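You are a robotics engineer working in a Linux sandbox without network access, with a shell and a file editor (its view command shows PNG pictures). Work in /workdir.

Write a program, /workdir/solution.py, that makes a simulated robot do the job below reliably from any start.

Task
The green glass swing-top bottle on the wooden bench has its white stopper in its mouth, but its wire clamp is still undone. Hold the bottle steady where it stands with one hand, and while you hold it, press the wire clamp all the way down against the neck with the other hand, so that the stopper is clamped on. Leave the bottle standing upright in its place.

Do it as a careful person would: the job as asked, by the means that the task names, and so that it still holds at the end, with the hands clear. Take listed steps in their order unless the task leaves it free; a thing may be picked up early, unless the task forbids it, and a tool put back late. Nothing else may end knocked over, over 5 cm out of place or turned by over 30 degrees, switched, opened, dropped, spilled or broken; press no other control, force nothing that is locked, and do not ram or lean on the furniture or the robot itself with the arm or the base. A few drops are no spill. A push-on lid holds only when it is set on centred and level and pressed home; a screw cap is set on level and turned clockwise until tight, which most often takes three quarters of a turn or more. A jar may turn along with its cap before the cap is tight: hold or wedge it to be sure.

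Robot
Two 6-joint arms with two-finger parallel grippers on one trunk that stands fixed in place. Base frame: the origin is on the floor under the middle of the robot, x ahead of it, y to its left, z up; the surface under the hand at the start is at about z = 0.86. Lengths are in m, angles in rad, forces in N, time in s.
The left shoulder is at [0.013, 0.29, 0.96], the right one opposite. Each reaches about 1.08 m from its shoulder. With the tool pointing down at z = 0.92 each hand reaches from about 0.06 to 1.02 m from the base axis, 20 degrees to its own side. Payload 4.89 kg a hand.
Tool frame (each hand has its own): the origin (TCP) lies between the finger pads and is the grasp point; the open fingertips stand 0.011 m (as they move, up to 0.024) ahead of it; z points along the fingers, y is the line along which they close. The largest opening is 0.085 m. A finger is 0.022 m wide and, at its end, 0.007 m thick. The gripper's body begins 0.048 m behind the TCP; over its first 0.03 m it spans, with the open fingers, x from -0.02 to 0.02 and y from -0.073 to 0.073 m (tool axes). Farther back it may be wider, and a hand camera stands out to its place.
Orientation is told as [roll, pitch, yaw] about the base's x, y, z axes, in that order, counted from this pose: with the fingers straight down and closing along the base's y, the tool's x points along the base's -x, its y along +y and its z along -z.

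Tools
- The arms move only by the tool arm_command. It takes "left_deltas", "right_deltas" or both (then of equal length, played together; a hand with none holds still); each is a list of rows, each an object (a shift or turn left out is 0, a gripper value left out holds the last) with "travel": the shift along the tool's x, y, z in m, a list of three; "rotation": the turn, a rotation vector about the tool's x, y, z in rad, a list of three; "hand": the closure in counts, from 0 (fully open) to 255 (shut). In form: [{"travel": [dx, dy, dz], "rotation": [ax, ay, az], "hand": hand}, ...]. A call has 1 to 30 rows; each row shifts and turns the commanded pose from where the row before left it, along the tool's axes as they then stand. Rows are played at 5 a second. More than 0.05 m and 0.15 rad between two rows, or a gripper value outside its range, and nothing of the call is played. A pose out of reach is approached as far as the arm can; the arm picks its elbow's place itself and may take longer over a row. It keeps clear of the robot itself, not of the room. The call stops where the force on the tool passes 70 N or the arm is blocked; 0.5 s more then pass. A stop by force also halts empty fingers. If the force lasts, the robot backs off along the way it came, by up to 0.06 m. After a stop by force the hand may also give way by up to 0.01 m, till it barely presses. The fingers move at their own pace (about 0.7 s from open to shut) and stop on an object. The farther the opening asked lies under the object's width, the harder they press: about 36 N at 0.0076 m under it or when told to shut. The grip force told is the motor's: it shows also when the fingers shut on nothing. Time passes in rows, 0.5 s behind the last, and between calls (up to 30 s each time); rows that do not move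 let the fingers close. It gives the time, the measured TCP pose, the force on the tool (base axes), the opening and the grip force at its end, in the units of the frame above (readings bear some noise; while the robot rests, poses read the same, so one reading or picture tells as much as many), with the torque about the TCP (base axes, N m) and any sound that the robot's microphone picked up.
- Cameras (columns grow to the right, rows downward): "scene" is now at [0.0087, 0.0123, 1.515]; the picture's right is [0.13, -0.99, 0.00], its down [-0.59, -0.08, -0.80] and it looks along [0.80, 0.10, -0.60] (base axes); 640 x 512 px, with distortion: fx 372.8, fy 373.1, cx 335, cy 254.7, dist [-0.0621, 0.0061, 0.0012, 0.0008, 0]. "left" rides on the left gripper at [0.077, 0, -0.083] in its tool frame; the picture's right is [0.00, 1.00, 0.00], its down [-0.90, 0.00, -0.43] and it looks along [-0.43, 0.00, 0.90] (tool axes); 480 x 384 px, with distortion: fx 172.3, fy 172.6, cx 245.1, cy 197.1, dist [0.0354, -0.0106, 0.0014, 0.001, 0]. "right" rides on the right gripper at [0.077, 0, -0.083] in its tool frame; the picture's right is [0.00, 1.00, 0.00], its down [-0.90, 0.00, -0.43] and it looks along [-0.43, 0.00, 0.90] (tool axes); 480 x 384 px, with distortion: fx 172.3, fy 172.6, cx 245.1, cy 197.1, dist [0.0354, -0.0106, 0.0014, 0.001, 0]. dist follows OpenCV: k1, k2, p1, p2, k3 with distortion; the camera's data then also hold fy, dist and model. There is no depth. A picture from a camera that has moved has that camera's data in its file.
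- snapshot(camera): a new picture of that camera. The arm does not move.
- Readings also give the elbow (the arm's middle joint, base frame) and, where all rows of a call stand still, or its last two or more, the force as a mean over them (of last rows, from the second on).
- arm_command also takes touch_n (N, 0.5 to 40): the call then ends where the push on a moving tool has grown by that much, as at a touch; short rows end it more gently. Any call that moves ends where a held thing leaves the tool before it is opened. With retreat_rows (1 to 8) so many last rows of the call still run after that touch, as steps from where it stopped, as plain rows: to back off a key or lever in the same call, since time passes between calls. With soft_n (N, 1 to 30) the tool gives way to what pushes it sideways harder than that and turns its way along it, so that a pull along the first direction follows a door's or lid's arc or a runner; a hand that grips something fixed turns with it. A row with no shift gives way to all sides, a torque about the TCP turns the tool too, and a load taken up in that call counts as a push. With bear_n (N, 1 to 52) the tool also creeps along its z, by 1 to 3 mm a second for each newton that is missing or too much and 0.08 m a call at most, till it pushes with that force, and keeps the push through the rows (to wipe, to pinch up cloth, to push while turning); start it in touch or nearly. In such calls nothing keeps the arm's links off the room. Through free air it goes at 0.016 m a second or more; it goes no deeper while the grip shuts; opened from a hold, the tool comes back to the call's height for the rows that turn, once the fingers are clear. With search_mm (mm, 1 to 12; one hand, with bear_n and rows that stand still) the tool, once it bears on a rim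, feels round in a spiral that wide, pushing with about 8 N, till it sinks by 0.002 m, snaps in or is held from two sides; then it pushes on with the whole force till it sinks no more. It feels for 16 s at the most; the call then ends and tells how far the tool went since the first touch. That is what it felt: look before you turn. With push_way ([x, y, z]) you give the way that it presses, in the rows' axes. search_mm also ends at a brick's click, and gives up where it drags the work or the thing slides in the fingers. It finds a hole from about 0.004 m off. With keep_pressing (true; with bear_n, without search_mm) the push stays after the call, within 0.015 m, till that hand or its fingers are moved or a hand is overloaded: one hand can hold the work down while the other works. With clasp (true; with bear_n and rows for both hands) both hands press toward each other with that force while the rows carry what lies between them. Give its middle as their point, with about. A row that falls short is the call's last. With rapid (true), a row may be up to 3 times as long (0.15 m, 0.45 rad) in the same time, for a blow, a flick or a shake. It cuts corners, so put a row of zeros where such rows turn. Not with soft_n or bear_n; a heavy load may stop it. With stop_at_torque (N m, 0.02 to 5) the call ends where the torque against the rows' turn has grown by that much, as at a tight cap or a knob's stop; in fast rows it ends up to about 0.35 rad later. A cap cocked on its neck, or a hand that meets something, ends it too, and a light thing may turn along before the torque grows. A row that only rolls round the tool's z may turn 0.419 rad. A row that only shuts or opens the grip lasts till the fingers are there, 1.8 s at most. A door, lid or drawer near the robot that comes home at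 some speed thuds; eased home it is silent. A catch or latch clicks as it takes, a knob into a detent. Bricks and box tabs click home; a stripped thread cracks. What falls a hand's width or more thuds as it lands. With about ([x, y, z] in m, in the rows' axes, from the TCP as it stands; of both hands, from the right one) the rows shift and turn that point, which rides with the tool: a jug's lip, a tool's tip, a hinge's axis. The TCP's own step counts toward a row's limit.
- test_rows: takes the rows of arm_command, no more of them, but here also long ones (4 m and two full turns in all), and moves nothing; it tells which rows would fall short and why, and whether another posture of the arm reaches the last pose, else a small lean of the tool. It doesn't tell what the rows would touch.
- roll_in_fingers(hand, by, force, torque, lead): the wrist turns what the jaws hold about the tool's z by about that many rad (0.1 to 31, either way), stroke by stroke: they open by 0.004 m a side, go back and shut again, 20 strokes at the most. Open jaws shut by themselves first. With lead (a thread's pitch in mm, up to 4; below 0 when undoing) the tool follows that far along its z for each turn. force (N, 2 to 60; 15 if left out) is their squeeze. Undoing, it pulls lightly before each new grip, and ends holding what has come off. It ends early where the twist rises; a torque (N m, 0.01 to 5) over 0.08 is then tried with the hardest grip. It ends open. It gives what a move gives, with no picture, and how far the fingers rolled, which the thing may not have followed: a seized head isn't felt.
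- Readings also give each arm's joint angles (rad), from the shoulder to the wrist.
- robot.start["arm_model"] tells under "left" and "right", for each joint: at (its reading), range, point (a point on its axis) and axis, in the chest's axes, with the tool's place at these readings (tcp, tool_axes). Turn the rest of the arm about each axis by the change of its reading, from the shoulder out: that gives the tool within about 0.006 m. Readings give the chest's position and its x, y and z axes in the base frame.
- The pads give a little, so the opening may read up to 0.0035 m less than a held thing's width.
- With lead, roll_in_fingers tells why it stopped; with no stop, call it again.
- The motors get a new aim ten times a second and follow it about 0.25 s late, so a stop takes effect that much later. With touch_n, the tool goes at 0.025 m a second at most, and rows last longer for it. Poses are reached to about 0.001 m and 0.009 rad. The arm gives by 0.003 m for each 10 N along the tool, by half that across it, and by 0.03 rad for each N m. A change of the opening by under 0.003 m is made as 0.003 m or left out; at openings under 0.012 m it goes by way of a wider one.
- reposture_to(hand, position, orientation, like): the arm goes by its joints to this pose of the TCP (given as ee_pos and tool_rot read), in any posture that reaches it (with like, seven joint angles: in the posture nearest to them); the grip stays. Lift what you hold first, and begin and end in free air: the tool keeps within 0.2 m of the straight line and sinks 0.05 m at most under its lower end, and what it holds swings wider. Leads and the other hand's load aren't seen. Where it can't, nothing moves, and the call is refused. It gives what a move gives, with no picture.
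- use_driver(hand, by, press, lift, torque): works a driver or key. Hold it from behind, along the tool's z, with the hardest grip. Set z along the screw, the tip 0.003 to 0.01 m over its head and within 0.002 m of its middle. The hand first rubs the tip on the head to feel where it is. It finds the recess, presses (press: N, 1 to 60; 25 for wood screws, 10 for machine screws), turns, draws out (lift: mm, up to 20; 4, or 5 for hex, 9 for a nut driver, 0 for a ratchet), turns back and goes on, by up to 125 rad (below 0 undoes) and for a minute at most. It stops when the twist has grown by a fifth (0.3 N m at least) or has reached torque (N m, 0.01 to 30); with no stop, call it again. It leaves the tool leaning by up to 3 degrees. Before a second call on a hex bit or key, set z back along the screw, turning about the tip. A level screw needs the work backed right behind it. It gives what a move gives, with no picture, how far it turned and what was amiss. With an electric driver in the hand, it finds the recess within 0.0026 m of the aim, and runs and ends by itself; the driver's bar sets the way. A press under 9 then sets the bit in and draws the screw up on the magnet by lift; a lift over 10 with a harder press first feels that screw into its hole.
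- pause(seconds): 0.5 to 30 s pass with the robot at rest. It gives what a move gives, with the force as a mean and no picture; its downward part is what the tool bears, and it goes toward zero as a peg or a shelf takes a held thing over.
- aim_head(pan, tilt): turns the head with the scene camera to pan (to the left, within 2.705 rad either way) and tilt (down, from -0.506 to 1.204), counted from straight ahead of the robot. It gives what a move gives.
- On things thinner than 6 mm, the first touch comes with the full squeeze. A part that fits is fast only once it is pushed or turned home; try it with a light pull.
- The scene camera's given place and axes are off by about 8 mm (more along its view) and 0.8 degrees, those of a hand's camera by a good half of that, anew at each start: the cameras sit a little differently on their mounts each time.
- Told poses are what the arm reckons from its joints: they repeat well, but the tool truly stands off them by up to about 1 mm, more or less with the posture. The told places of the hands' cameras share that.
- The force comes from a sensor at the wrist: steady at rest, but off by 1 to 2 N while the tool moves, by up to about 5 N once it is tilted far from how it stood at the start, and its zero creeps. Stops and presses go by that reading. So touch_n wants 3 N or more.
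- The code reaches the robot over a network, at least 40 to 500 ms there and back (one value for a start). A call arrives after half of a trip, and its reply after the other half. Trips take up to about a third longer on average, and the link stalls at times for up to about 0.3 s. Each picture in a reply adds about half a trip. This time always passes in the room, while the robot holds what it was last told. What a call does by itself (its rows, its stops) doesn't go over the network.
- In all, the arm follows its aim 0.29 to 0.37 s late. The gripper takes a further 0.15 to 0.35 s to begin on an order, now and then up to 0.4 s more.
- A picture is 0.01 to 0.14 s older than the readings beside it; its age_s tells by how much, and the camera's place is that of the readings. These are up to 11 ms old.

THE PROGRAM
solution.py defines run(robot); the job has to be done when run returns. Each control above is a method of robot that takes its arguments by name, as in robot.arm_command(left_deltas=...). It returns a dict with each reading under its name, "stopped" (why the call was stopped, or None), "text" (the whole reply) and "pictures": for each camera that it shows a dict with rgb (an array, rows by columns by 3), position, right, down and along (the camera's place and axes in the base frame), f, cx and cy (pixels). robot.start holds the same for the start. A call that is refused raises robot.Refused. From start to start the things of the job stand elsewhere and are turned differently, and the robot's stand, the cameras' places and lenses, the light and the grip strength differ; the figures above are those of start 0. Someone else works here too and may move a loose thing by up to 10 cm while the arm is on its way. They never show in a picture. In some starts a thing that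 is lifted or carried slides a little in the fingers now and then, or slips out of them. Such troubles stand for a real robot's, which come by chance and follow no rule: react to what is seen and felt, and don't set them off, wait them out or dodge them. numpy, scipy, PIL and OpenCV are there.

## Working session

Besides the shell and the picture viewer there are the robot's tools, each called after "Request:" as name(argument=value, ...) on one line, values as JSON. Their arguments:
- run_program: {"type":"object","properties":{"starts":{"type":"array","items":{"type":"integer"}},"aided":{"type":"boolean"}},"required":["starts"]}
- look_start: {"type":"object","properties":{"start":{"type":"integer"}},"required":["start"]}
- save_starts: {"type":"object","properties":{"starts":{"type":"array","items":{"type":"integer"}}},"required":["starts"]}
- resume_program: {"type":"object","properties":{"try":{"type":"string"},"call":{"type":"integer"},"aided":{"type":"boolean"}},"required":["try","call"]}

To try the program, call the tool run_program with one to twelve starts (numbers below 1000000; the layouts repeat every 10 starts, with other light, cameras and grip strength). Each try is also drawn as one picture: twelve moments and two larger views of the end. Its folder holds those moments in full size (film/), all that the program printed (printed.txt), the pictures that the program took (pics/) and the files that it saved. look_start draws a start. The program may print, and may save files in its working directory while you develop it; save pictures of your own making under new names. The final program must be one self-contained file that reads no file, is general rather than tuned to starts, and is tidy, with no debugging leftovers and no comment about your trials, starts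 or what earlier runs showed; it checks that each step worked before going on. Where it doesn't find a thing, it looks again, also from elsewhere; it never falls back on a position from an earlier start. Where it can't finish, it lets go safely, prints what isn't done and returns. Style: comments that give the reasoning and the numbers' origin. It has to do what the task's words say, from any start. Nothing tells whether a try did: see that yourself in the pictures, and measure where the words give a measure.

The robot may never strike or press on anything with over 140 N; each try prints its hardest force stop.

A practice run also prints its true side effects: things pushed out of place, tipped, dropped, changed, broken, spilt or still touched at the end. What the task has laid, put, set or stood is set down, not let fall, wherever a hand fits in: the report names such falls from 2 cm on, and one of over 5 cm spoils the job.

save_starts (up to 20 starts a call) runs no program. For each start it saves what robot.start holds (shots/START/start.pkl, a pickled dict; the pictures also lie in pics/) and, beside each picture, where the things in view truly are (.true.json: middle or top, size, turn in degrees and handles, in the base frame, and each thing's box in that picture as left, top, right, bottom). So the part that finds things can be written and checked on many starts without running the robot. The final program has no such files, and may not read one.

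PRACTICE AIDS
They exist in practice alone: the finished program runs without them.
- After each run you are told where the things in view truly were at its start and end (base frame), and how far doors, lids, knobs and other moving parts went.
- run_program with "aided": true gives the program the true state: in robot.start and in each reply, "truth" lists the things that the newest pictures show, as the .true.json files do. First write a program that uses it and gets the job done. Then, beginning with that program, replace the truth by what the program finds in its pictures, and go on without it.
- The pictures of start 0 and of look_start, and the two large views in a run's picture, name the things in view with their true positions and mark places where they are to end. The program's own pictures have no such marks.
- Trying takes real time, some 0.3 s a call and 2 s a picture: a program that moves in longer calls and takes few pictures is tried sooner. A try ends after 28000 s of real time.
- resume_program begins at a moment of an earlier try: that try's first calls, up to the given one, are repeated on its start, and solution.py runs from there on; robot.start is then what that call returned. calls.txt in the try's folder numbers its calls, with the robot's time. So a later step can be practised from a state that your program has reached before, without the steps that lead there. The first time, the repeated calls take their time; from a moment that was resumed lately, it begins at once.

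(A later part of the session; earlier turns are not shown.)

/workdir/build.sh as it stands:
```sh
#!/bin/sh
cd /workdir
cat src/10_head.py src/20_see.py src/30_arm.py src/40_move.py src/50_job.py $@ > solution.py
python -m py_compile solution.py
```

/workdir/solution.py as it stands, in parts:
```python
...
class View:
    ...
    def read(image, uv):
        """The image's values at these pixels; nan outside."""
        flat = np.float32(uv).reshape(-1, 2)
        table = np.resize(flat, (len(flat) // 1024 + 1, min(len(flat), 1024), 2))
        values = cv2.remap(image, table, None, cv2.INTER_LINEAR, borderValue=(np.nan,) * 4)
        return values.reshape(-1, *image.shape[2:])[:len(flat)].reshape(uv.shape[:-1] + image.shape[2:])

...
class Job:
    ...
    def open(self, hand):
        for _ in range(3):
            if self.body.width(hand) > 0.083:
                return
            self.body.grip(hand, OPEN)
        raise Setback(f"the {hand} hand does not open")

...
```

Request:
run_program(starts=[18], aided=true)

```text
start 18: the program ran to its end; ended at 222 s after 91 calls; force stops 0; side effects: none; picture: runs/014_start18/film.png
truly, at the start (base frame, m): swing-top bottle middle [0.479, -0.062, 0.99], turned -175.0 degrees; bottle wire bail middle [0.481, -0.087, 1.107], turned to 80.0 degrees (shut 0.0, open 80.0); bottle stopper middle [0.479, -0.062, 1.128], turned to 0.0 degrees (shut 0.0, open 115.0); bottle capper lever middle [0.617, -0.35, 1.315], turned to 0.0 degrees (shut 0.0, open 73.0); tomato mill crank middle [0.538, 0.146, 0.962], turned to 0.0 degrees (shut 0.0, open 360.0); crown cap middle [0.39, -0.075, 0.863], turned 140.0 degrees; crown cap middle [0.364, -0.12, 0.863], turned 117.0 degrees; crown cap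 middle [0.382, -0.165, 0.863], turned 169.0 degrees
truly, at the end (base frame, m): swing-top bottle middle [0.478, -0.062, 0.99], turned -177.0 degrees; bottle wire bail middle [0.479, -0.082, 1.07], turned to -0.0 degrees (shut 0.0, open 80.0); bottle capper lever middle [0.617, -0.35, 1.315], turned to 0.0 degrees (shut 0.0, open 73.0); bottle stopper middle [0.478, -0.062, 1.128], turned to 0.1 degrees (shut 0.0, open 115.0)
truly, parts that move: bottle wire bail turns from 0 (shut) to 80 (open) degrees: 80 at the start, 0 to 80 on the way, -0 at the end; bottle stopper turns from 0 (shut) to 115 (open) degrees: 0 at the start, 0 to 0.1 on the way, 0.1 at the end; bottle capper lever turns from 0 (shut) to 73 (open) degrees: 0 at the start, 0 to 0 on the way, 0 at the end; tomato mill crank turns from 0 (shut) to 360 (open) degrees: 0 at the start, 0 to 0 on the way, 0 at the end; first bench drawer slides from 0 (shut) to 328 (open) mm: 0 at the start, 0 to 0 on the way, 0 at the end; second bench drawer slides from 0 (shut) to 328 (open) mm: 0 at the start, 0 to 0 on the way, 0 at the end
mode weak
Setback: the clamp did not click home
Done: the clamp is home and the bottle stands in its place.
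F 22 steps 20
```

```bash
cd /workdir && ./build.sh && wc solution.py && sed -n 1,330p solution.py
```

```text
  940  6328 48916 solution.py
"""Clamp the stopper of the green swing-top bottle.

One hand takes the bottle round its body, where it stands.  The other, with its
fingers shut, follows the wire clamp's crossbar down its arc till it lies against
the neck.  Which hand does what, and from which side, is chosen from where the
bottle stands, where its clamp points and what stands round it.

Lengths are in m, forces in N, angles in rad; places are in the robot's base frame.
"""
import cv2
import numpy as np
from scipy.optimize import minimize
from scipy.spatial.transform import Rotation

rad = np.radians
UP = np.array([0.0, 0.0, 1.0])
HANDS = ("left", "right")
BENCH_Z = 0.86                      # given with the task

# The bottle, measured in close pictures; heights count from the bench.
# Its outline as (height, radius): body, shoulder, neck.
GLASS = np.array([(0.0, 0.036), (0.145, 0.036), (0.215, 0.015), (0.26, 0.0145)])
# The white stopper is a dome over a red washer.
STOPPER = np.array([(0.263, 0.0135), (0.271, 0.0132), (0.277, 0.008), (0.279, 0.0)])
PIVOT_H = 0.232                     # the wire ring in which the clamp is hinged
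# One side of the undone clamp as (outward, sideways, above the hinge): hinge, knee, end.
# A crossbar joins the two ends.
CLAMP = np.array([(0.0, 0.0165, 0.0), (0.019, 0.0145, 0.017), (0.045, 0.009, 0.024)])
SWING = rad(80)                     # from undone to lying against the neck

# The gripper, from the robot's description.
OPEN, SHUT = 0, 255
TIP_SHUT = 0.024                    # shut fingertips stand this far ahead of the TCP


class Setback(Exception):
    """A step did not work; the text tells which."""


def other(hand):
    return HANDS[hand == "left"]


def heading(azimuth):
    """The level unit vector(s) toward an azimuth."""
    return np.stack([np.cos(azimuth), np.sin(azimuth), np.zeros_like(azimuth)], -1)


def hand_axes(azimuth, tilt, lean=0.0, spin=0.0):
    """Tool axes (columns) of a hand whose wrist stands out toward `azimuth`, `tilt` from
    the vertical and leaning sideways by `lean`.  Its camera is on the outer side, unless
    `spin` turns it round the fingers."""
    turn = Rotation.from_euler("ZXY", [azimuth, lean, tilt]) * Rotation.from_euler("Z", spin)
    return turn.as_matrix() @ np.diag([1.0, -1.0, -1.0])


def clamp_wire(foot, azimuth, swing=0.0):
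    """The clamp's six corners, hinge to hinge, when it has swung down by `swing`."""
    out, side, up = np.vstack([CLAMP, CLAMP[::-1] * [1, -1, 1]]).T
    out, up = (out * np.cos(swing) + up * np.sin(swing), up * np.cos(swing) - out * np.sin(swing))
    return (foot + np.outer(out, heading(azimuth)) + np.outer(side, heading(azimuth + np.pi / 2))
            + np.outer(PIVOT_H + up, UP))


# ----------------------------------------------------------------------------------
# Seeing.  Everything is found the same way: a measured shape is projected into the
# picture at many places, and the place where the picture agrees best is taken.
# ----------------------------------------------------------------------------------

def grid(*ranges):
    """All combinations of the ranges' values, one to a row."""
    return np.stack(np.meshgrid(*ranges, indexing="ij"), -1).reshape(-1, len(ranges))


def around(reach, step):
    return np.arange(-round(reach / step), round(reach / step) + 1) * step


def on_bench(xy):
    return np.concatenate([xy, np.full_like(xy[..., :1], BENCH_Z)], -1)


def normalised(vectors):
    return vectors / np.maximum(np.linalg.norm(vectors, axis=-1, keepdims=True), 1e-9)


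def climb(score, start, steps):
    """The top of `score` nearest to `start`, and its height."""
    simplex = start + np.vstack([np.zeros(len(steps)), np.diag(steps)])
    top = minimize(lambda x: -float(score(x)), start, method="Nelder-Mead",
                   options={"initial_simplex": simplex, "xatol": 2e-5, "fatol": 1e-4})
    return top.x, -top.fun


class View:
    """A picture with its camera.  `mount` moves the camera along its own axes."""

    def __init__(self, picture, mount=(0, 0, 0)):
        self.axes = np.array([picture["right"], picture["down"], picture["along"]], float)
        self.position = np.array(picture["position"], float) + np.dot(mount, self.axes)
        self.lens = (picture["f"], picture["fy"], picture["cx"], picture["cy"], *picture["dist"])
        # Differences of logarithms do not change with the brightness or the colour cast.
        self.log = np.log(cv2.GaussianBlur(np.float32(picture["rgb"]), (0, 0), 0.6) + 12)
        self.green = cv2.GaussianBlur(self.log[..., 1] - self.log[..., 0], (0, 0), 0.8)

    def pixels(self, local):
        """Pixels of points given in the camera's axes; far outside for what it cannot see."""
        fx, fy, cx, cy, k1, k2, p1, p2, k3 = self.lens
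        depth = np.maximum(local[..., 2], 1e-3)
        x, y = local[..., 0] / depth, local[..., 1] / depth
        r2 = x * x + y * y
        bulge = 1 + r2 * (k1 + r2 * (k2 + r2 * k3))
        uv = np.stack([cx + fx * (x * bulge + 2 * p1 * x * y + p2 * (r2 + 2 * x * x)),
                       cy + fy * (y * bulge + p1 * (r2 + 2 * y * y) + 2 * p2 * x * y)], -1)
        return np.where(r2[..., None] < 3.5, uv, -1e3)      # the lens model folds back farther out

    def project(self, points):
        return self.pixels((points - self.position) @ self.axes.T)

    @staticmethod
    def read(image, uv):
        """The image's values at these pixels; nan outside."""
        flat = np.float32(uv).reshape(-1, 2)
        table = np.resize(flat, (len(flat) // 1024 + 1, min(len(flat), 1024), 2))
        values = cv2.remap(image, table, None, cv2.INTER_LINEAR, borderValue=(np.nan,) * 4)
        return values.reshape(-1, *image.shape[2:])[:len(flat)].reshape(uv.shape[:-1] + image.shape[2:])

    def at(self, image, points):
        return self.read(image, self.project(points))


# The straight edges of one open finger's pad, in tool axes, from the gripper's measures:
# the two of its tip, the far long one, and both of the light strip on the camera's side.
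PAD_EDGES = np.array([
    [(0.011, 0.0440, 0.011), (0.011, 0.0485, 0.011)], [(0.008, 0.0425, 0.011), (-0.008, 0.0425, 0.011)],
    [(-0.011, 0.0425, 0.005), (-0.011, 0.0425, -0.022)],
    [(0.011, 0.0437, 0.008), (0.011, 0.0437, -0.024)], [(0.011, 0.0497, 0.008), (0.011, 0.0497, -0.024)]])
CAMERA_PLACE = np.array([0.0766, 0.0, -0.0832])     # the hand cameras as told, in tool axes
CAMERA_AXES = np.array([[0.0, 1.0, 0.0], [-0.9026, 0.0, -0.4305], [-0.4305, 0.0, 0.9026]])


def find_mount(views):
    """How far a hand's camera sits from its told place, along its own axes.  That may be
    as much as the open fingers have to spare round the bottle, so it is measured on the
    pads, which stay put in all these views while the background changes."""
    edges = (np.vstack([PAD_EDGES, PAD_EDGES * [1, -1, 1]]) - CAMERA_PLACE) @ CAMERA_AXES.T
    t = np.linspace(0, 1, 6)[:, None]
    points = edges[:, :1] * (1 - t) + edges[:, 1:] * t
    ends = views[0].pixels(edges)
    across = normalised(ends[:, 1] - ends[:, 0])[:, None, ::-1] * [1, -1]

    def score(mount, reach):
        uv = views[0].pixels(points - mount[..., None, None, :])
        steps = [np.abs(v.read(v.log, uv + reach * across) - v.read(v.log, uv - reach * across)).max(-1)
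                 for v in views]
        return np.nan_to_num(np.mean([s / (s + 0.25) for s in steps], 0)).mean((-1, -2))

    mounts = grid(around(0.014, 0.001), around(0.014, 0.001), around(0.024, 0.0015))  # more along its view
    mount, _ = climb(lambda m: score(m, 1.0), mounts[score(mounts, 1.5).argmax()], [0.0005] * 3)
    return mount


def rim_of(view, foot, profile, turns):
    """Points on the outline of a round thing (its profile as height, radius) that stands
    at `foot`, and the ways out of it there.  Turn 0 is its side, pi/2 its top."""
    sight = normalised(foot + profile[:, 0].mean() * UP - view.position)
    side = normalised(np.cross(sight, UP))[..., None, :]
    out = np.cos(turns)[:, None] * side + np.sin(turns)[:, None] * np.cross(side, sight[..., None, :])
    level = out * [1, 1, 0]
    reach = (np.linalg.norm(level, axis=-1)[..., None] * profile[:, 1] + out[..., 2:] * profile[:, 0])
    height, radius = np.moveaxis(profile[reach.argmax(-1)][..., None], -2, 0)
    return foot[..., None, :] + height * UP + radius * normalised(level), out


def sides_of(view, foot, profile, heights):
    """The same for the two flanks of a tall round thing, at these heights."""
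    sight = (foot - view.position) * [1, 1, 0]
    out = normalised(np.cross(sight, UP))[..., None, :] * np.repeat([1, -1], len(heights))[:, None]
    heights = np.tile(heights, 2)[:, None]
    radius = np.interp(heights, *profile.T)
    # From close by, the lines of sight graze a cylinder short of its full width.
    radius = radius / np.sqrt(np.maximum(1 - radius ** 2 / (sight * sight).sum(-1)[..., None, None], 0.7))
    return foot[..., None, :] + heights * UP + radius * out, out


def step_across(view, image, outline, reach, full):
    """By how much the image is higher just inside an outline than just outside:
    -1 to 1 for each point, about 0.75 at a step of `full`, 0 where it is out of view."""
    points, out = outline
    step = view.at(image, points - reach * out) - view.at(image, points + reach * out)
    return np.tanh(np.nan_to_num(step) / full)


GREEN = GLASS - [0, 0.003]      # the outermost 3 mm of the glass show no colour


def glass_score(view, foot, reach):
    """The glass makes whatever is behind it greener, by about 0.3 in log(G/R).
    Both flanks have to show that, as must the edge of the foot."""
    flanks = step_across(view, view.green, sides_of(view, foot, GREEN, np.linspace(0.01, 0.19, 10)), reach, 0.25)
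    base = step_across(view, view.green, rim_of(view, foot, GREEN[:1], rad([-135, -110, -90, -70, -45])), reach, 0.25)
    both = flanks.reshape(*flanks.shape[:-1], 2, -1).mean(-1)
    return 0.4 * both.min(-1) + 0.4 * both.mean(-1) + 0.2 * base.mean(-1)


def stopper_score(view, foot, reach):
    """The white stopper is far bluer than wood, glass or its red washer."""
    rim = rim_of(view, foot, STOPPER, rad(np.arange(0, 360, 22.5)))
    return step_across(view, view.log[..., 2], rim, reach, 0.8).mean(-1)


def bottle_from_above(view, foot, reach):
    return 0.5 * stopper_score(view, foot, reach) + 0.5 * glass_score(view, foot, reach)


def bottle_from_afar(view, foot, reach):
    """The stopper counts for less here, as it may stand before the white wall."""
    return 0.3 * stopper_score(view, foot, reach) + 0.7 * glass_score(view, foot, reach)


def ring(foot, height, radius):
    """A level circle as an outline."""
    out = heading(rad(np.arange(0, 360, 18)))
    return foot[..., None, :] + height * UP + radius * out, out


def plate(foot, corner, far_corner):
    """A rectangular plate on the bench, square to it, as an outline."""
    out = np.repeat(heading(rad([0, 90, 180, 270])), 4, 0)
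    spots = out + np.tile([-0.75, -0.25, 0.25, 0.75], 4)[:, None] * np.cross(UP, out)
    middle, half = np.add(far_corner, corner) / 2, np.subtract(far_corner, corner) / 2
    return foot[..., None, :] + middle + half * spots, out


def mill_score(view, foot, reach):
    """The red tomato mill, by its hopper's rim and its foot plate."""
    return -np.mean([step_across(view, view.green, outline, reach, 0.4).mean(-1) for outline in
                     (ring(foot, 0.273, 0.065), plate(foot, (-0.052, -0.05, 0.008), (0.052, 0.05, 0.008)))], 0)


def capper_score(view, pad, reach):
    """The capper, by its red pad on a grey plate."""
    red = -step_across(view, view.green, ring(pad, 0.008, 0.033), reach, 0.4).mean(-1)
    grey = step_across(view, view.green, plate(pad, (-0.06, -0.06, 0.008), (0.098, 0.06, 0.008)), reach, 0.2)
    return np.minimum(red, (red + grey.mean(-1)) / 2)


def find(view, score, near, reach):
    """The place on the bench, within `reach` of `near`, that scores best, and that score.
    The picture is read 6 mm inside and outside the outlines on a 5 mm grid, so that
    nothing falls between its meshes, and then 3.5 mm for the exact place."""
    places = near[:2] + grid(*[around(reach, 0.005)] * 2)
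    coarse = np.concatenate([score(view, on_bench(part), 0.006)
                             for part in np.array_split(places, len(places) // 4000 + 1)])
    xy, top = max((climb(lambda xy: score(view, on_bench(xy), 0.0035), places[i], [0.002] * 2)
                   for i in np.argsort(-coarse)[:3]), key=lambda found: found[1])
    return on_bench(xy), top


def wire_score(view, wire):
    """How plainly the clamp shows with its corners at `wire` (..., 6, 3): up to 1.
    Bare steel may look brighter, darker or just greyer than what is behind it, so a wire
    is a thin line that differs from both its sides in the same way, in any colour."""
    parts = []
    for corner, first, last in ((0, 0.5, 1), (1, 0.1, 0.95), (2, 0.15, 0.85), (3, 0.05, 0.9), (4, 0, 0.5)):
        a, b = wire[..., corner, None, :], wire[..., corner + 1, None, :]
        uv = view.project(a + np.linspace(first, last, 6)[:, None] * (b - a))
        across = 2.5 * normalised(uv[..., -1:, :] - uv[..., :1, :])[..., ::-1] * [1, -1]
        on = view.read(view.log, uv)
        left, right = on - view.read(view.log, uv + across), on - view.read(view.log, uv - across)
        line = np.nan_to_num(np.maximum(np.minimum(left, right), -np.maximum(left, right))).max(-1).clip(0)
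        parts.append((line / (line + 0.15)).mean(-1))
    # A geometric mean: a single crack in the bench then does not pass for a clamp.
    return np.exp(np.log(np.stack(parts, -1) + 0.05) @ [0.1, 0.25, 0.3, 0.25, 0.1]) - 0.05


def clamp_scores(view, foot, azimuths, swing):
    """wire_score for each azimuth, allowing the foot 1.5 mm of play."""
    wires = np.array([clamp_wire(foot, azimuth, swing) for azimuth in azimuths])
    play = grid(*[around(0.0015, 0.00075)] * 2) @ view.axes[:2]
    return wire_score(view, wires[:, None] + play[:, None]).max(-1)


# ----------------------------------------------------------------------------------
# The arms and the room round them
# ----------------------------------------------------------------------------------

class Arm:
    """Closed-form kinematics of one arm, in the posture family that it starts in
    (elbow up, wrist not flipped).  The left arm is the mirror image of the right."""

    # Lengths worked out from robot.start["arm_model"] with all joints at zero.
    UPPER, FORE, WRIST, TOOL = 0.425, 0.392, 0.100, 0.242
    SIDE_UPPER, SIDE_FORE, SIDE_WRIST = 0.138, 0.007, 0.134     # offsets from the turning axis
    REAL = [0, 1, 3, 4, 5, 6]                                   # joint 2 is a dummy

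    def __init__(self, hand, start):
        model = start["arm_model"][hand]
        self.mirror = np.array([1.0, -1.0 if hand == "left" else 1.0, 1.0])
        self.base = np.add(start["chest position"], model["point"][0])
        # Stay 0.15 rad inside the joints' stops, and away from the stretched elbow and the
        # straight wrist, where the arm cannot follow small steps.  With the wrist folded
        # back past 2.55 rad, test_rows tells that the arm would meet itself.
        self.low, self.high = (np.array(model["range"])[self.REAL] + [0.15, -0.15]).T
        self.low[2], self.low[4], self.high[4] = 0.3, 0.35, 2.5

    def solve(self, p, axes):
        """Joint angles for the TCP at p (..., 3) with these tool axes; nan if out of reach."""
        x, z = axes[..., 0] * self.mirror, axes[..., 2] * self.mirror
        wrist = (p - self.base) * self.mirror - self.TOOL * z
        with np.errstate(invalid="ignore"):
            pan = (np.arctan2(wrist[..., 1], wrist[..., 0])
                   - np.arcsin(self.SIDE_WRIST / np.hypot(wrist[..., 0], wrist[..., 1])))
            ahead, across = heading(pan), heading(pan + np.pi / 2)
            link = np.cross(z, across)
            link /= np.linalg.norm(link, axis=-1, keepdims=True)
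            end = wrist - self.WRIST * link
            a, b = (end * ahead).sum(-1), end[..., 2]
            elbow = np.arccos((a * a + b * b - self.UPPER ** 2 - self.FORE ** 2)
                              / (2 * self.UPPER * self.FORE))
            lift = np.arctan2(a, b) - np.arctan2(self.FORE * np.sin(elbow),
                                                 self.UPPER + self.FORE * np.cos(elbow))
            pitch = np.arctan2(-link[..., 2], (link * ahead).sum(-1))
            roll = np.arctan2(-(x * np.cross(z, link)).sum(-1), -(x * link).sum(-1))
            q = np.stack([pan, lift, elbow, lift + elbow - pitch,
                          np.arccos((z * across).sum(-1)), roll], -1)
            return np.where(((q > self.low) & (q < self.high)).all(-1, keepdims=True), q, np.nan)

    def skeleton(self, q):
        """The ends of the links from shoulder to TCP (..., 7, 3) and the tool axes."""
```

```bash
cd /workdir && sed -n 330,640p solution.py
```

```text
        """The ends of the links from shoulder to TCP (..., 7, 3) and the tool axes."""
        pan, lift, elbow, bend, swivel, roll = np.moveaxis(q[..., None], -2, 0)
        ahead, across = heading(pan[..., 0]), heading(pan[..., 0] + np.pi / 2)
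        upper = self.UPPER * (np.sin(lift) * ahead + np.cos(lift) * UP)
        fore = upper + self.FORE * (np.sin(lift + elbow) * ahead + np.cos(lift + elbow) * UP)
        link = np.cos(lift + elbow - bend) * ahead - np.sin(lift + elbow - bend) * UP
        z = np.cos(swivel) * across + np.sin(swivel) * np.cross(across, link)
        x = -np.cos(roll) * link - np.sin(roll) * np.cross(z, link)
        wrist = fore + self.SIDE_WRIST * across + self.WRIST * link
        ends = np.stack([self.SIDE_UPPER * across, upper + self.SIDE_UPPER * across,
                         upper + self.SIDE_FORE * across, fore + self.SIDE_FORE * across,
                         fore + self.SIDE_WRIST * across, wrist, wrist + self.TOOL * z], -2)
        x, z = x * self.mirror, z * self.mirror
        return self.base + ends * self.mirror, np.stack([x, np.cross(z, x), z], -1)

    def pose(self, q):
        ends, axes = self.skeleton(q)
        return ends[..., -1, :], axes

    def balls(self, q, shut=False):
        """Balls that cover the arm, its gripper and its camera: centres (..., n, 3), radii."""
        ends, axes = self.skeleton(q)
        centres, radii = [], []
        # Link, the stretch of it to cover (the joints' caps stand out), balls, radius.
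        for link, first, last, count, radius in (
                (0, 0.4, 1.0, 4, 0.062), (1, 0.5, 1.0, 2, 0.062), (2, 0.12, 0.88, 7, 0.047),
                (3, -0.15, 1.0, 4, 0.047), (4, -0.2, 1.0, 4, 0.047), (5, -0.08, 0.5, 5, 0.044)):
            t = np.linspace(first, last, count)[:, None]
            centres.append(ends[..., [link], :] * (1 - t) + ends[..., [link + 1], :] * t)
            radii += [radius] * count
        # In tool axes: one side's linkage and finger, then the palm and the camera.
        side = ([(0, 0.046, -0.068, 0.021), (0, 0.02, -0.034, 0.021), (0, 0, -0.008, 0.016),
                 (0, 0, 0.012, 0.013)] if shut else
                [(0, 0.054, -0.085, 0.021), (0, 0.056, -0.047, 0.023), (0, 0.048, -0.018, 0.015),
                 (0, 0.046, 0.001, 0.013)])
        hand = np.vstack([side, np.multiply(side, [1, -1, 1, 1]),
                          [(0, 0, -0.095, 0.036), (0.055, 0, -0.115, 0.02), (0.084, 0, -0.097, 0.026)]])
        centres.append(ends[..., [-1], :] + hand[:, :3] @ np.swapaxes(axes, -1, -2))
        return np.concatenate(centres, -2), np.concatenate([radii, hand[:, 3]])


# What stands about, measured in pictures from the foot of the tomato mill and from the
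# capper's red pad.  Both are screwed to the bench, and the program finds them anew each
# time.  Rods are (from, to, radius); posts stand upright: (x, y, radius, bottom, top).
MILL_RODS = [
    ((0, -0.045, 0.18), (0, 0.19, 0.18), 0.038),                # barrel
    ((0, -0.105, 0.18), (0, -0.105, 0.065), 0.02),              # crank
    ((0, -0.11, 0.065), (0, -0.175, 0.065), 0.015),             # its handle
    ((0.3, -0.045, 0), (0.3, 0.235, 0), 0.11),                  # crate and funnel
    ((0.4, -0.065, 0.5), (0.4, 0.5, 0.5), 0.12),                # shelf
    ((0.41, -0.09, 0.66), (0.41, 0.35, 0.66), 0.12),            # radio and plant on it
    ((0.43, -0.415, 0.36), (0.43, -1.0, 0.36), 0.05)]           # window sill
MILL_POSTS = [
    (0, 0, 0.075, 0, 0.015), (0, 0, 0.045, 0, 0.25), (0, 0, 0.069, 0.25, 0.28),    # foot to hopper
    (0.26, -0.369, 0.033, 0, 0.23), (0.28, -0.454, 0.033, 0, 0.23)]                # sauce bottles
CAPPER_RODS = [
    ((0.07, 0, 0), (0.07, 0, 0.28), 0.022),                     # column
    ((0.06, 0, 0.27), (0, 0, 0.29), 0.03),                      # head
    ((0.055, 0, 0.264), (-0.089, 0, 0.646), 0.02),              # lever
    ((-0.1, -0.475, 0), (-0.1, -0.475, 0.25), 0.07),            # the green mill beside it
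    ((-0.1, -0.34, 0.175), (-0.1, -0.55, 0.175), 0.04)]         # and its barrel
WALL_BEHIND_MILL = 0.46
HEAD_ROD = ((-0.06, 0, 0.9), (-0.06, 0, 1.52), 0.1)             # the robot's own neck and head


def gap_to_rod(points, a, b, radius):
    way, offset = np.subtract(b, a), points - a
    t = np.clip(offset @ way / (way @ way), 0, 1)
    return np.linalg.norm(offset - t[..., None] * way, axis=-1) - radius


def gap_to_post(points, foot, radius, bottom, top):
    offset = points - foot
    beside = np.hypot(offset[..., 0], offset[..., 1]) - radius
    beyond = np.maximum(offset[..., 2] - top, bottom - offset[..., 2])
    return np.where((beside > 0) & (beyond > 0), np.hypot(beside, beyond), np.maximum(beside, beyond))


class Room:
    """Tells how much air there is between an arm and all that is known to be there."""

    def __init__(self, mill=None, capper=None):
        self.wall, self.rods, self.posts = np.inf, [HEAD_ROD], []
        if mill is not None:
            self.wall = mill[0] + WALL_BEHIND_MILL
            self.rods += [(mill + a, mill + b, radius) for a, b, radius in MILL_RODS]
            self.posts += [(mill + (x, y, 0), *size) for x, y, *size in MILL_POSTS]
        if capper is not None:
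            self.rods += [(capper + a, capper + b, radius) for a, b, radius in CAPPER_RODS]

    def air(self, balls, bottle=None):
        """The least gap of each set of balls; minus infinity for a pose out of reach."""
        centres, radii = balls
        posts = list(self.posts)
        if bottle is not None:      # the glass, the stopper, and all that the clamp can sweep
            posts += [(bottle, GLASS[0, 1], 0, PIVOT_H), (bottle, 0.016, 0, STOPPER[-1, 0]),
                      (bottle, 0.05, 0.19, 0.258)]
        gaps = ([centres[..., 2] - BENCH_Z, self.wall - centres[..., 0]]
                + [gap_to_rod(centres, *rod) for rod in self.rods]
                + [gap_to_post(centres, *post) for post in posts])
        return np.nan_to_num((np.min(gaps, 0) - radii).min(-1), nan=-np.inf)


def air_between(first, second):
    """The least gap between two arms' balls; their leading axes broadcast."""
    (a, ra), (b, rb) = first, second
    square = ((a * a).sum(-1)[..., :, None] + (b * b).sum(-1)[..., None, :]
              - 2 * a @ np.swapaxes(b, -1, -2))
    gap = np.sqrt(np.maximum(square, 0)) - ra[:, None] - rb
    return np.nan_to_num(gap.min((-1, -2)), nan=-np.inf)


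# ----------------------------------------------------------------------------------
# Choosing how to hold and how to press
# ----------------------------------------------------------------------------------

# The pads (22 mm wide) take the body just under its shoulder: as near to the clamp
# as the glass is straight.
GRIP_H = 0.12
GRIP_SHORT = 0.003      # the pads move this far forward as they close on the body
STAND_OFF = 0.16        # the holding hand first stops this far back, clear of a bottle moved by 10 cm
HOVER = 0.035           # the pressing fingertips wait this far over the crossbar


def hold_point(foot, axes, back=0.0):
    """The holding hand's TCP, `back` along its fingers from the grip."""
    return foot + GRIP_H * UP - (GRIP_SHORT + back) * axes[:, 2]


def press_point(foot, azimuth, axes, swing, back=0.0):
    """The pressing hand's TCP with its tips `back` from the crossbar at that swing.
    The tips' end is 22 mm long; the bar is met 3 mm inside its middle, which leaves
    room between the tips and the bottle's shoulder at the bottom of the arc."""
    bar = clamp_wire(foot, azimuth, swing)[2:4].mean(0)
    outward = np.cross(axes[:, 2], heading(azimuth + np.pi / 2))
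    return bar + 0.003 * outward - (TIP_SHUT + back) * axes[:, 2]


def hold_options(arm, room, foot):
    """Ways to hold: tool axes, the arm's balls along its way in, air, and a dislike
    (in m of air that it is worth to avoid that way)."""
    ways = [(azimuth, tilt) for azimuth in rad(np.arange(70, 291, 7.5)) for tilt in rad([62, 70])]
    axes = np.array([hand_axes(*way) for way in ways])
    points = np.array([[hold_point(foot, a, back) for back in np.linspace(0, STAND_OFF, 5)]
                       for a in axes])
    balls = arm.balls(arm.solve(points, axes[:, None]))
    dislike = np.array([0.002 * abs(azimuth - np.pi) + 0.02 * abs(tilt - rad(70))
                        for azimuth, tilt in ways])
    return axes, balls, room.air(balls).min(1), dislike


def press_options(arm, room, foot, azimuth):
    """Ways to press, in the same form.  The bar moves outward at first and inward at
    last, so fingers tilted by about 20 degrees push well over the whole arc, and the
    gripper's body passes the stopper.  Leaning or spinning is a way out of a crowd."""
    ways = [(tilt, lean, spin) for tilt in rad([12, 20, 28]) for lean in rad(np.arange(-36, 37, 12))
            for spin in rad([-155, -25, 0, 25, 155, 180])]
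    axes = np.array([hand_axes(azimuth, *way) for way in ways])
    points = np.array([[press_point(foot, azimuth, a, swing, back) for swing, back in
                        ((0, HOVER), (0, 0), (SWING / 2, 0), (SWING, -0.01))] for a in axes])
    centres, radii = balls = arm.balls(arm.solve(points, axes[:, None]), shut=True)
    # The stopper's place is known to a millimetre or two, so 8 mm of air are enough there.
    to_stopper = (gap_to_post(centres, foot, 0.016, 0, STOPPER[-1, 0]) - radii)[..., radii > 0.016]
    air = np.where(to_stopper.min((1, 2)) > 0.008, room.air(balls).min(1), -np.inf)
    dislike = np.array([0.03 * abs(tilt - rad(20)) + 0.04 * abs(lean) + 0.004 * abs(spin)
                        + 0.01 * abs(np.sin(spin)) for tilt, lean, spin in ways])
    return axes, balls, air, dislike


def choose_press(options, holder_balls, holder_air=np.inf):
    """(merit, axes) of the best way to press beside that holding arm.  The tightest gap
    counts most; over 5 cm it counts no more, so that the dislikes then decide."""
    axes, balls, air, dislike = options
    airs = np.stack([np.full_like(air, holder_air), air, air_between(holder_balls, balls).min(1)])
    merit = np.minimum(airs, 0.05).min(0) + 0.1 * np.minimum(airs, 0.08).sum(0) - dislike
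    merit[airs.min(0) < 0.003] = -np.inf
    return merit.max(), axes[merit.argmax()]


def choose_hold(arms, room, foot, azimuth, failed):
    """(hand, axes) of the hold that leaves the best way to press, unlike those `failed`."""
    best = (-np.inf, None, None)
    for hand in HANDS:
        presses = press_options(arms[other(hand)], room, foot, azimuth)
        all_axes, (centres, radii), airs, dislikes = hold_options(arms[hand], room, foot)
        for axes, way_in, air, dislike in zip(all_axes, centres, airs, dislikes):
            if air > 0 and not any(h == hand and a[:, 2] @ axes[:, 2] > 0.97 for h, a in failed):
                merit = choose_press(presses, (way_in[0], radii), air)[0] - dislike
                if merit > best[0]:
                    best = (merit, hand, axes)
    if best[1] is None:
        raise Setback("there is no room for both hands at the bottle")
    return best[1:]


# ----------------------------------------------------------------------------------
# Moving
# ----------------------------------------------------------------------------------

ROW_SHIFT, ROW_TURN, MOST_ROWS = 0.035, 0.11, 30    # well inside the limits of a row


class Body:
    """The robot with its newest readings, and moves in base coordinates."""

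    def __init__(self, robot):
        self.robot, self.now = robot, robot.start
        self.arms = {hand: Arm(hand, robot.start) for hand in HANDS}
        self.room = Room()
        self.clicks = 0

    def do(self, control, **arguments):
        """Call one of the robot's controls and keep its readings, and count the clicks heard."""
        self.now = getattr(self.robot, control)(**arguments)
        self.clicks += "click" in str(self.now.get("heard"))

    def pose(self, hand):
        turn = Rotation.from_euler("xyz", self.now[hand + "_tool_rot"]).as_matrix()
        return np.array(self.now[hand + "_ee_pos"]), turn @ np.diag([-1.0, 1.0, -1.0])

    def joints(self, hand):
        return np.array(self.now[hand + "_joint angles"])[Arm.REAL]

    def force(self, hand):
        return np.array(self.now[hand + "_force"])

    def width(self, hand):
        return self.now[hand + "_width"]

    def balls(self, hand, q=None):
        return self.arms[hand].balls(self.joints(hand) if q is None else q, self.width(hand) < 0.01)

    def grip(self, hand, closure):
        self.do("arm_command", **{hand + "_deltas": [{"hand": closure}] * 2})

    def follow(self, hand, poses, **guards):
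        """Go through these poses, a row each.  False if the robot stopped on the way."""
        for first in range(0, len(poses), MOST_ROWS):
            rows, (p, axes) = [], self.pose(hand)
            for next_p, next_axes in poses[first:first + MOST_ROWS]:
                rows.append({"travel": (axes.T @ (next_p - p)).tolist(),
                             "rotation": Rotation.from_matrix(axes.T @ next_axes).as_rotvec().tolist()})
                p, axes = next_p, next_axes
            self.do("arm_command", **{hand + "_deltas": rows}, **guards)
            if self.now["stopped"]:
                return False
        return True

    def line(self, hand, p, axes=None, step=ROW_SHIFT, **guards):
        """Go straight to a pose."""
        p0, axes0 = self.pose(hand)
        turn = np.zeros(3) if axes is None else Rotation.from_matrix(axes @ axes0.T).as_rotvec()
        count = int(max(np.linalg.norm(p - p0) / step, np.linalg.norm(turn) / ROW_TURN)) + 1
        return self.follow(hand, [(p0 + t * (p - p0), Rotation.from_rotvec(t * turn).as_matrix() @ axes0)
                                  for t in np.arange(1, count + 1) / count], **guards)

    def air(self, hand, q, bottle):
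        """The air round that arm at these joint angles, the other arm staying as it is."""
        balls = self.balls(hand, q)
        return np.minimum(self.room.air(balls, bottle), air_between(balls, self.balls(other(hand))))

    def route(self, hand, goal, bottle):
        """Joint angles of the corners of a free way to the goal, or None.  The direct
        way is tried first, then detours by one or two random postures.  A way should keep
        4 cm of air, or as much as its ends have; one with under 1 cm is no way."""
        arm, here = self.arms[hand], self.joints(hand)
        ends = self.air(hand, np.array([here, goal]), bottle)
        t = np.linspace(0, 1, 15)[:, None]
        rng = np.random.default_rng(0)
        best = (-np.inf, None)
        for corners, count in ((0, 1), (1, 150), (1, 150), (2, 150), (2, 150), (2, 150)):
            share = np.sort(rng.random((count, corners, 1)), 1)
            spread = rng.uniform(0.1, 0.5, (count, 1, 1))
            via = here + share * (goal - here) + spread * rng.standard_normal((count, corners, 6))
            ways = np.concatenate([np.tile(here, (count, 1, 1)), np.clip(via, arm.low, arm.high),
                                   np.tile(goal, (count, 1, 1))], 1)
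            q = (ways[:, :-1, None] * (1 - t) + ways[:, 1:, None] * t).reshape(count, -1, 6)
            # What is asked for grows from each end's own air with the distance from that end.
            wanted = 0.04
            for end, air in zip((here, goal), ends):
                wanted = np.minimum(wanted, air - 0.002 + 0.03 * np.linalg.norm(q - end, axis=-1))
            airs = self.air(hand, q, bottle)
            lack = np.maximum(wanted - airs, 0).max(1)
            length = np.linalg.norm(np.diff(ways, axis=1), axis=-1).sum(1)
            score = np.where((airs > np.minimum(wanted, 0.01)).all(1), -lack - 0.002 * length, -np.inf)
            i = score.argmax()
            if score[i] > best[0]:
                best = (score[i], ways[i])
                if lack[i] < 0.003:
                    break
        return best[1]

    def travel(self, hand, p, axes, bottle):
        """Go to a pose through free air, round the bottle and everything else."""
        arm = self.arms[hand]
        goal = arm.solve(p, axes)
        way = None if np.isnan(goal).any() else self.route(hand, goal, bottle)
        if way is None:
            raise Setback(f"the {hand} hand has no free way to {p.round(2)}")
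        fine = np.concatenate([np.linspace(a, b, 200) for a, b in zip(way, way[1:])])
        points, turns = arm.pose(fine)
        turned = Rotation.from_matrix(np.swapaxes(turns[:-1], 1, 2) @ turns[1:]).magnitude()
        rows = np.cumsum(np.maximum(np.linalg.norm(np.diff(points, axis=0), axis=1) / ROW_SHIFT,
                                    turned / ROW_TURN))
        picks = np.searchsorted(rows, np.linspace(0, rows[-1], int(rows[-1]) + 2)[1:-1]) + 1
        self.follow(hand, [(points[i], turns[i]) for i in picks] + [(p, axes)])
        if np.linalg.norm(self.pose(hand)[0] - p) > 0.01:
            raise Setback(f"the {hand} hand did not get to {p.round(2)}: {self.now['stopped']}")


# ----------------------------------------------------------------------------------
```

```bash
cd /workdir && sed -n 640,940p solution.py
```

```text
# ----------------------------------------------------------------------------------
# The job
# ----------------------------------------------------------------------------------

# Parked hands are high, near the shoulders and out of the scene camera's way.
PARK = {"left": np.array([0.3, 0.36, 1.3]), "right": np.array([0.3, -0.36, 1.3])}
DOWN = hand_axes(np.pi, 0.0)
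# Where the stopper is to be, in tool axes, for a first wide look and for close ones.
WIDE, CLOSE = np.array([0.01, 0.0, 0.13]), np.array([0.035, 0.0, 0.075])
SEEN = 0.29         # a shape scores 0.35 to 0.7 on its thing, and under 0.27 on the rest of the bench
ROUGH = 0.04        # the scene camera's 8 mm and 0.8 degrees come to as much as 3 cm on the bench
MOVED = 0.1 + ROUGH     # how far to search for a bottle that someone may have moved
AZIMUTHS = rad(np.arange(0, 360, 3))
MOST_PUSH = 58      # a catch takes up to 40 N, and the fingers push some 35 degrees off its way
ATTEMPTS = 4


class Bottle:
    """Where the bottle stands and where its clamp points, from all looks since it last moved."""

    def __init__(self, foot):
        self.foot, self.weight = foot, 1e-3 * np.eye(2)
        self.clamp = []         # for each look, the undone clamp's score at all AZIMUTHS
        self.pressed = False    # once it hangs down, the clamp shows too faintly to tell its way

    def add(self, foot, weight):
        """A weighted mean: each measure counts only in the directions in which it is sharp."""
        self.weight = self.weight + weight[:2, :2]
        shift = np.linalg.solve(self.weight, weight[:2, :2] @ (foot - self.foot)[:2])
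        self.foot = self.foot + np.append(shift, 0)

    def peak(self):
        """The mean scores, and which azimuths belong to the highest."""
        scores = np.mean(self.clamp, 0)
        return scores, np.cos(AZIMUTHS - AZIMUTHS[scores.argmax()]) > np.cos(rad(25))

    def azimuth(self):
        scores, near = self.peak()
        top = np.maximum(scores[near] - 0.85 * scores.max(), 0)
        return np.angle(top @ np.exp(1j * AZIMUTHS[near]))

    def clamp_is_plain(self):
        """Whether one azimuth stands out from all others, over two looks at least."""
        if len(self.clamp) < 2:
            return False
        scores, near = self.peak()
        return scores.max() > max(SEEN, 1.3 * scores[~near].max())


class Job:
    def __init__(self, robot):
        self.robot, self.body = robot, Body(robot)
        self.mounts = {}
        self.bottle = self.mill = self.capper = None
        self.lenses = []        # from where the bottle has been looked down on
        self.holder = None      # the hand that is closed on the bottle
        self.ways_out = {}      # for a hand at the bottle: where it first has to go back to
        self.failed_holds = []
        self.latched = False

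    def view(self, camera):
        picture = self.robot.snapshot(camera=camera)["pictures"][camera]
        return View(picture, self.mounts.get(camera, np.zeros(3)))

    def travel(self, hand, p, axes):
        self.body.travel(hand, p, axes, self.bottle.foot if self.bottle else None)

    def withdraw(self, hand):
        """Take that hand straight back from the bottle, if it is there, and open it."""
        if hand == self.holder:
            self.open(hand)
            self.holder = None
        if hand in self.ways_out:
            # Rows count from the commanded pose, which a push leaves deeper than the
            # measured one, so a second move may be needed.
            for _ in range(2):
                if np.linalg.norm(self.body.pose(hand)[0] - self.ways_out[hand]) > 0.005:
                    self.body.line(hand, self.ways_out[hand], step=0.02)
            del self.ways_out[hand]
        self.open(hand)

    def open(self, hand):
        for _ in range(3):
            if self.body.width(hand) > 0.083:
                return
            self.body.grip(hand, OPEN)
        raise Setback(f"the {hand} hand does not open")

    def park(self, hand):
        self.withdraw(hand)
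        if np.linalg.norm(self.body.pose(hand)[0] - PARK[hand]) > 0.01:
            self.travel(hand, PARK[hand], DOWN)

    def clear_hands(self):
        """The holding hand is the last to leave, and leaves even if the other is stuck."""
        first, last = sorted(HANDS, key=lambda hand: hand == self.holder)
        try:
            self.park(first)
        finally:
            self.park(last)

    def measure_mounts(self):
        for hand in HANDS:
            if hand not in self.mounts:
                self.mounts[hand] = find_mount([View(self.robot.start["pictures"][hand]), self.view(hand)])

    def look_over_bench(self):
        """Find the bottle, the mill and the capper roughly, turning the head as far as needed."""
        scores = (bottle_from_afar, mill_score, capper_score)
        best = [(None, -np.inf)] * 3
        for pan, tilt in ((0.0, 0.7), (0.45, 0.7), (-0.45, 0.7), (0.0, 0.9)):
            self.body.do("aim_head", pan=pan, tilt=tilt)
            view = self.view("scene")
            best = [max(old, find(view, score, 0.65 * heading(pan), 0.45), key=lambda found: found[1])
                    for old, score in zip(best, scores)]
            if min(score for _, score in best) > SEEN:
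                break
        # Even a faint find is taken: a close look checks the bottle, and it does no harm to
        # keep away from a mill that is not there.
        foot, self.mill, self.capper = (place for place, _ in best)
        self.body.room = Room(self.mill, self.capper)
        if not (self.bottle and self.bottle.pressed and np.linalg.norm(foot - self.bottle.foot) < ROUGH):
            self.bottle = Bottle(foot)

    def go_and_look(self, hands, spot):
        """Take the best of these hands over the bottle: (hand, its view).  Steep looks
        are best, and each should come from another side than the two before it."""
        ways = grid(rad(np.arange(75, 286, 15)), rad(np.arange(0, 49, 8)))
        axes = np.array([hand_axes(*way) for way in ways])
        points = self.bottle.foot + STOPPER[1, 0] * UP - axes @ spot
        dislike = 0.04 * ways[:, 1] + 0.003 * np.abs(ways[:, 0] - np.pi)
        for lens in self.lenses[-2:]:
            apart = np.linalg.norm((points + axes @ CAMERA_PLACE - lens)[:, :2], axis=1)
            dislike += 0.5 * np.maximum(0.06 - apart, 0)
        airs = np.array([self.body.air(hand, self.body.arms[hand].solve(points, axes), self.bottle.foot)
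                         for hand in hands])
        if airs.max() < 0.02:
            raise Setback("no hand can get a look at the bottle")
        merit = np.where(airs >= 0.02, np.minimum(airs, 0.05) - dislike, -np.inf)
        h, i = np.unravel_index(merit.argmax(), merit.shape)
        self.travel(hands[h], points[i], axes[i])
        view = self.view(hands[h])
        self.lenses.append(view.position)
        return hands[h], view

    def note(self, view, reach):
        """Add a look from above to what is known.  Gives the bottle's foot as this view
        has it, or None if the bottle is not seen."""
        foot, score = find(view, bottle_from_above, self.bottle.foot, reach)
        if score < SEEN:
            return None
        # A hand's camera is good to 2 or 3 mm across its line of sight; a bottle that is
        # 1 cm off has been moved, and may have been turned.
        sight = normalised(foot + STOPPER[1, 0] * UP - view.position)
        across = np.eye(3) - np.outer(sight, sight)
        if np.linalg.norm(across @ (foot - self.bottle.foot)) > 0.01:
            self.bottle = Bottle(foot)
        self.bottle.add(foot, across)
        if not self.bottle.pressed:
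            self.bottle.clamp.append(clamp_scores(view, foot, AZIMUTHS, 0.0))
        return foot

    def survey(self):
        """Find the bottle and its clamp exactly."""
        hand, view = self.go_and_look(HANDS, WIDE)
        # What this view shows of the mill and the capper is better than the scene camera's.
        mill, mill_seen = find(view, mill_score, self.mill, ROUGH)
        capper, capper_seen = find(view, capper_score, self.capper, ROUGH)
        self.body.room = Room(mill if mill_seen > SEEN else self.mill,
                              capper if capper_seen > SEEN else self.capper)
        seen = self.note(view, MOVED)
        for _ in range(4):
            seen = self.note(self.go_and_look([hand], WIDE if seen is None else CLOSE)[1], MOVED)
            if seen is not None and self.bottle.clamp_is_plain():
                self.park(hand)
                return
        raise Setback("the bottle and its clamp are not to be seen")

    def take_hold(self):
        """Come in from the side, with a look before each step: the open fingers have only
        6 mm to spare on either side, and a push too light to feel would tip the bottle.
        These looks are sharp sideways, but may be 1 cm off in depth."""
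        body, bottle = self.body, self.bottle
        hand, axes = choose_hold(body.arms, body.room, bottle.foot, bottle.azimuth(), self.failed_holds)
        self.failed_holds.append((hand, axes))      # should the job start anew, another is chosen
        self.travel(hand, hold_point(bottle.foot, axes, STAND_OFF), axes)
        self.ways_out[hand] = body.pose(hand)[0]
        sideways = np.outer(axes[:, 1], axes[:, 1])
        for back in (0.1, 0.05, 0.0):
            foot, score = find(self.view(hand), glass_score, bottle.foot, MOVED)
            if score < SEEN or np.linalg.norm(foot - bottle.foot) > 0.016:
                self.failed_holds.pop()
                if score > SEEN:
                    self.bottle = Bottle(foot)
                raise Setback("the bottle is no longer where it was")
            bottle.add(foot, sideways)
            if not body.line(hand, hold_point(bottle.foot, axes, back), touch_n=5):
                raise Setback("the holding hand met something on its way in")
        self.holder = hand
        body.grip(hand, SHUT)
        self.check_hold()
        bottle.add(body.pose(hand)[0], 10 * sideways)   # the fingers have centred it
        self.ways_out[hand] = body.pose(hand)[0] - STAND_OFF * axes[:, 2]

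    def check_hold(self):
        """The body is 72 mm thick; as the pads give and tilt, it reads up to 1 cm less."""
        if not 0.05 < self.body.width(self.holder) < 0.077 or self.body.now[self.holder + "_grip_force"] < 10:
            raise Setback("the bottle is not firm in the holding hand")

    def press(self, hand, outward):
        """Follow the crossbar down its arc, `outward` of where it is thought to be, and
        push it home.  True if it clicked."""
        body, azimuth = self.body, self.bottle.azimuth()
        foot = self.bottle.foot + outward * heading(azimuth)
        merit, axes = choose_press(press_options(body.arms[hand], body.room, foot, azimuth),
                                   body.balls(self.holder))
        if np.isinf(merit):
            raise Setback("there is no room to press the clamp")
        body.grip(hand, SHUT)
        hover, home = press_point(foot, azimuth, axes, 0.0, HOVER), press_point(foot, azimuth, axes, SWING)
        self.travel(hand, hover, axes)
        body.do("pause", seconds=0.5)
        self.check_hold()
        self.ways_out[hand], self.bottle.pressed = hover, True
        free, clicks = body.force(hand), body.clicks
        # The clamp swings loosely until its last few degrees.
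        body.follow(hand, [(press_point(foot, azimuth, axes, 0.0, back), axes) for back in (0.02, 0.01)]
                    + [(press_point(foot, azimuth, axes, swing), axes) for swing in rad(np.arange(0, 73, 6))],
                    touch_n=10)
        # Then it takes a firm push, in its own plane.  The arms give, so that a step of
        # 2.5 mm adds only 3 or 4 N.  Fingers that are far from home are not on the bar:
        # something else has stopped them, or they have slipped past it.
        along_bar = heading(azimuth + np.pi / 2)
        push = normalised(axes[:, 2] - (axes[:, 2] @ along_bar) * along_bar)
        for _ in range(30):
            if (body.clicks > clicks or np.linalg.norm(body.force(hand) - free) > MOST_PUSH
                    or not -0.02 < (body.pose(hand)[0] - home) @ push < 0.012):
                break
            self.check_hold()
            body.do("arm_command", **{hand + "_deltas": [{"travel": (0.0025 * push @ axes).tolist()}, {}]})
        self.withdraw(hand)
        return body.clicks > clicks

    def look_at_held(self, hand):
        """Look down on the held bottle.  True if its clamp is plainly still undone."""
        for _ in range(3):
            _, view = self.go_and_look([hand], CLOSE)
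            foot = self.note(view, 0.03)
            if foot is not None and self.bottle.clamp_is_plain():
                azimuths = self.bottle.azimuth() + rad(around(9, 3))
                undone, down = (clamp_scores(view, foot, azimuths, swing).max() for swing in (0.0, SWING))
                return undone > max(SEEN, 1.4 * down)
        raise Setback("the clamp of the held bottle is not to be seen")

    def clamp_down(self):
        """The last 4 degrees do not show in a picture, so it is the click that tells that
        the clamp is home, unless two looks show it still standing out.  A miss is tried
        again, first a little farther in, then farther out."""
        hand = other(self.holder)
        self.look_at_held(hand)
        for outward in (0.0, -0.004, 0.004):
            self.latched = self.press(hand, outward)
            if self.look_at_held(hand) and self.look_at_held(hand):
                self.latched = False
            if self.latched:
                return
        raise Setback("the clamp did not click home")

    def check_standing(self):
        """The bottle's shape fits only if it stands upright.  The scene camera's error
        is allowed for; if that camera is in doubt, a hand has a look."""
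        if find(self.view("scene"), bottle_from_afar, self.bottle.foot, ROUGH)[1] < SEEN:
            hand, view = self.go_and_look(HANDS, WIDE)
            self.park(hand)
            if find(view, bottle_from_above, self.bottle.foot, 0.02)[1] < SEEN:
                raise Setback("the bottle is not seen standing in its place")


def run(robot):
    job, trouble = Job(robot), None
    for _ in range(ATTEMPTS):
        try:
            job.clear_hands()
            if not job.latched:
                job.measure_mounts()
                job.look_over_bench()
                job.survey()
                job.take_hold()
                job.clamp_down()
                job.clear_hands()
            job.check_standing()
            print("Done: the clamp is home and the bottle stands in its place.")
            return
        except (Setback, robot.Refused) as setback:
            trouble = setback
            print("Setback:", setback)
    try:
        job.clear_hands()
    except (Setback, robot.Refused) as setback:
        print("Not done: the hands are not clear:", setback)
    print("Not done: the clamp is " + ("home, but" if job.latched else "not pressed home:"), trouble)
```

```bash
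cd /workdir && python3 -m pyflakes solution.py 2>&1 | head; python3 - <<'E'
import ast,re,collections
s=open('solution.py').read()
t=ast.parse(s)
names=[n.name for n in ast.walk(t) if isinstance(n,(ast.FunctionDef,ast.ClassDef))]
for n in t.body:
    if isinstance(n,ast.Assign):
        for x in n.targets:
            names+= [e.id for e in ast.walk(x) if isinstance(e,ast.Name)]
print([n for n in names if len(re.findall(r'\b'+n+r'\b',s))<2])
print(max(len(l) for l in s.splitlines()))
print([l for l in s.splitlines() if re.search(r'open\(|truth|pickle|imwrite|\bsave|trial|start \d',l)])
E
md5sum solution.py; cp solution.py final_candidate_1.py.txt
```

```text
python3.13: No module named pyflakes
['run']
118
['            self.open(hand)', '        self.open(hand)', '    def open(self, hand):']
fe51e3a342fcb0bf65d0a2b269408d69  solution.py
```

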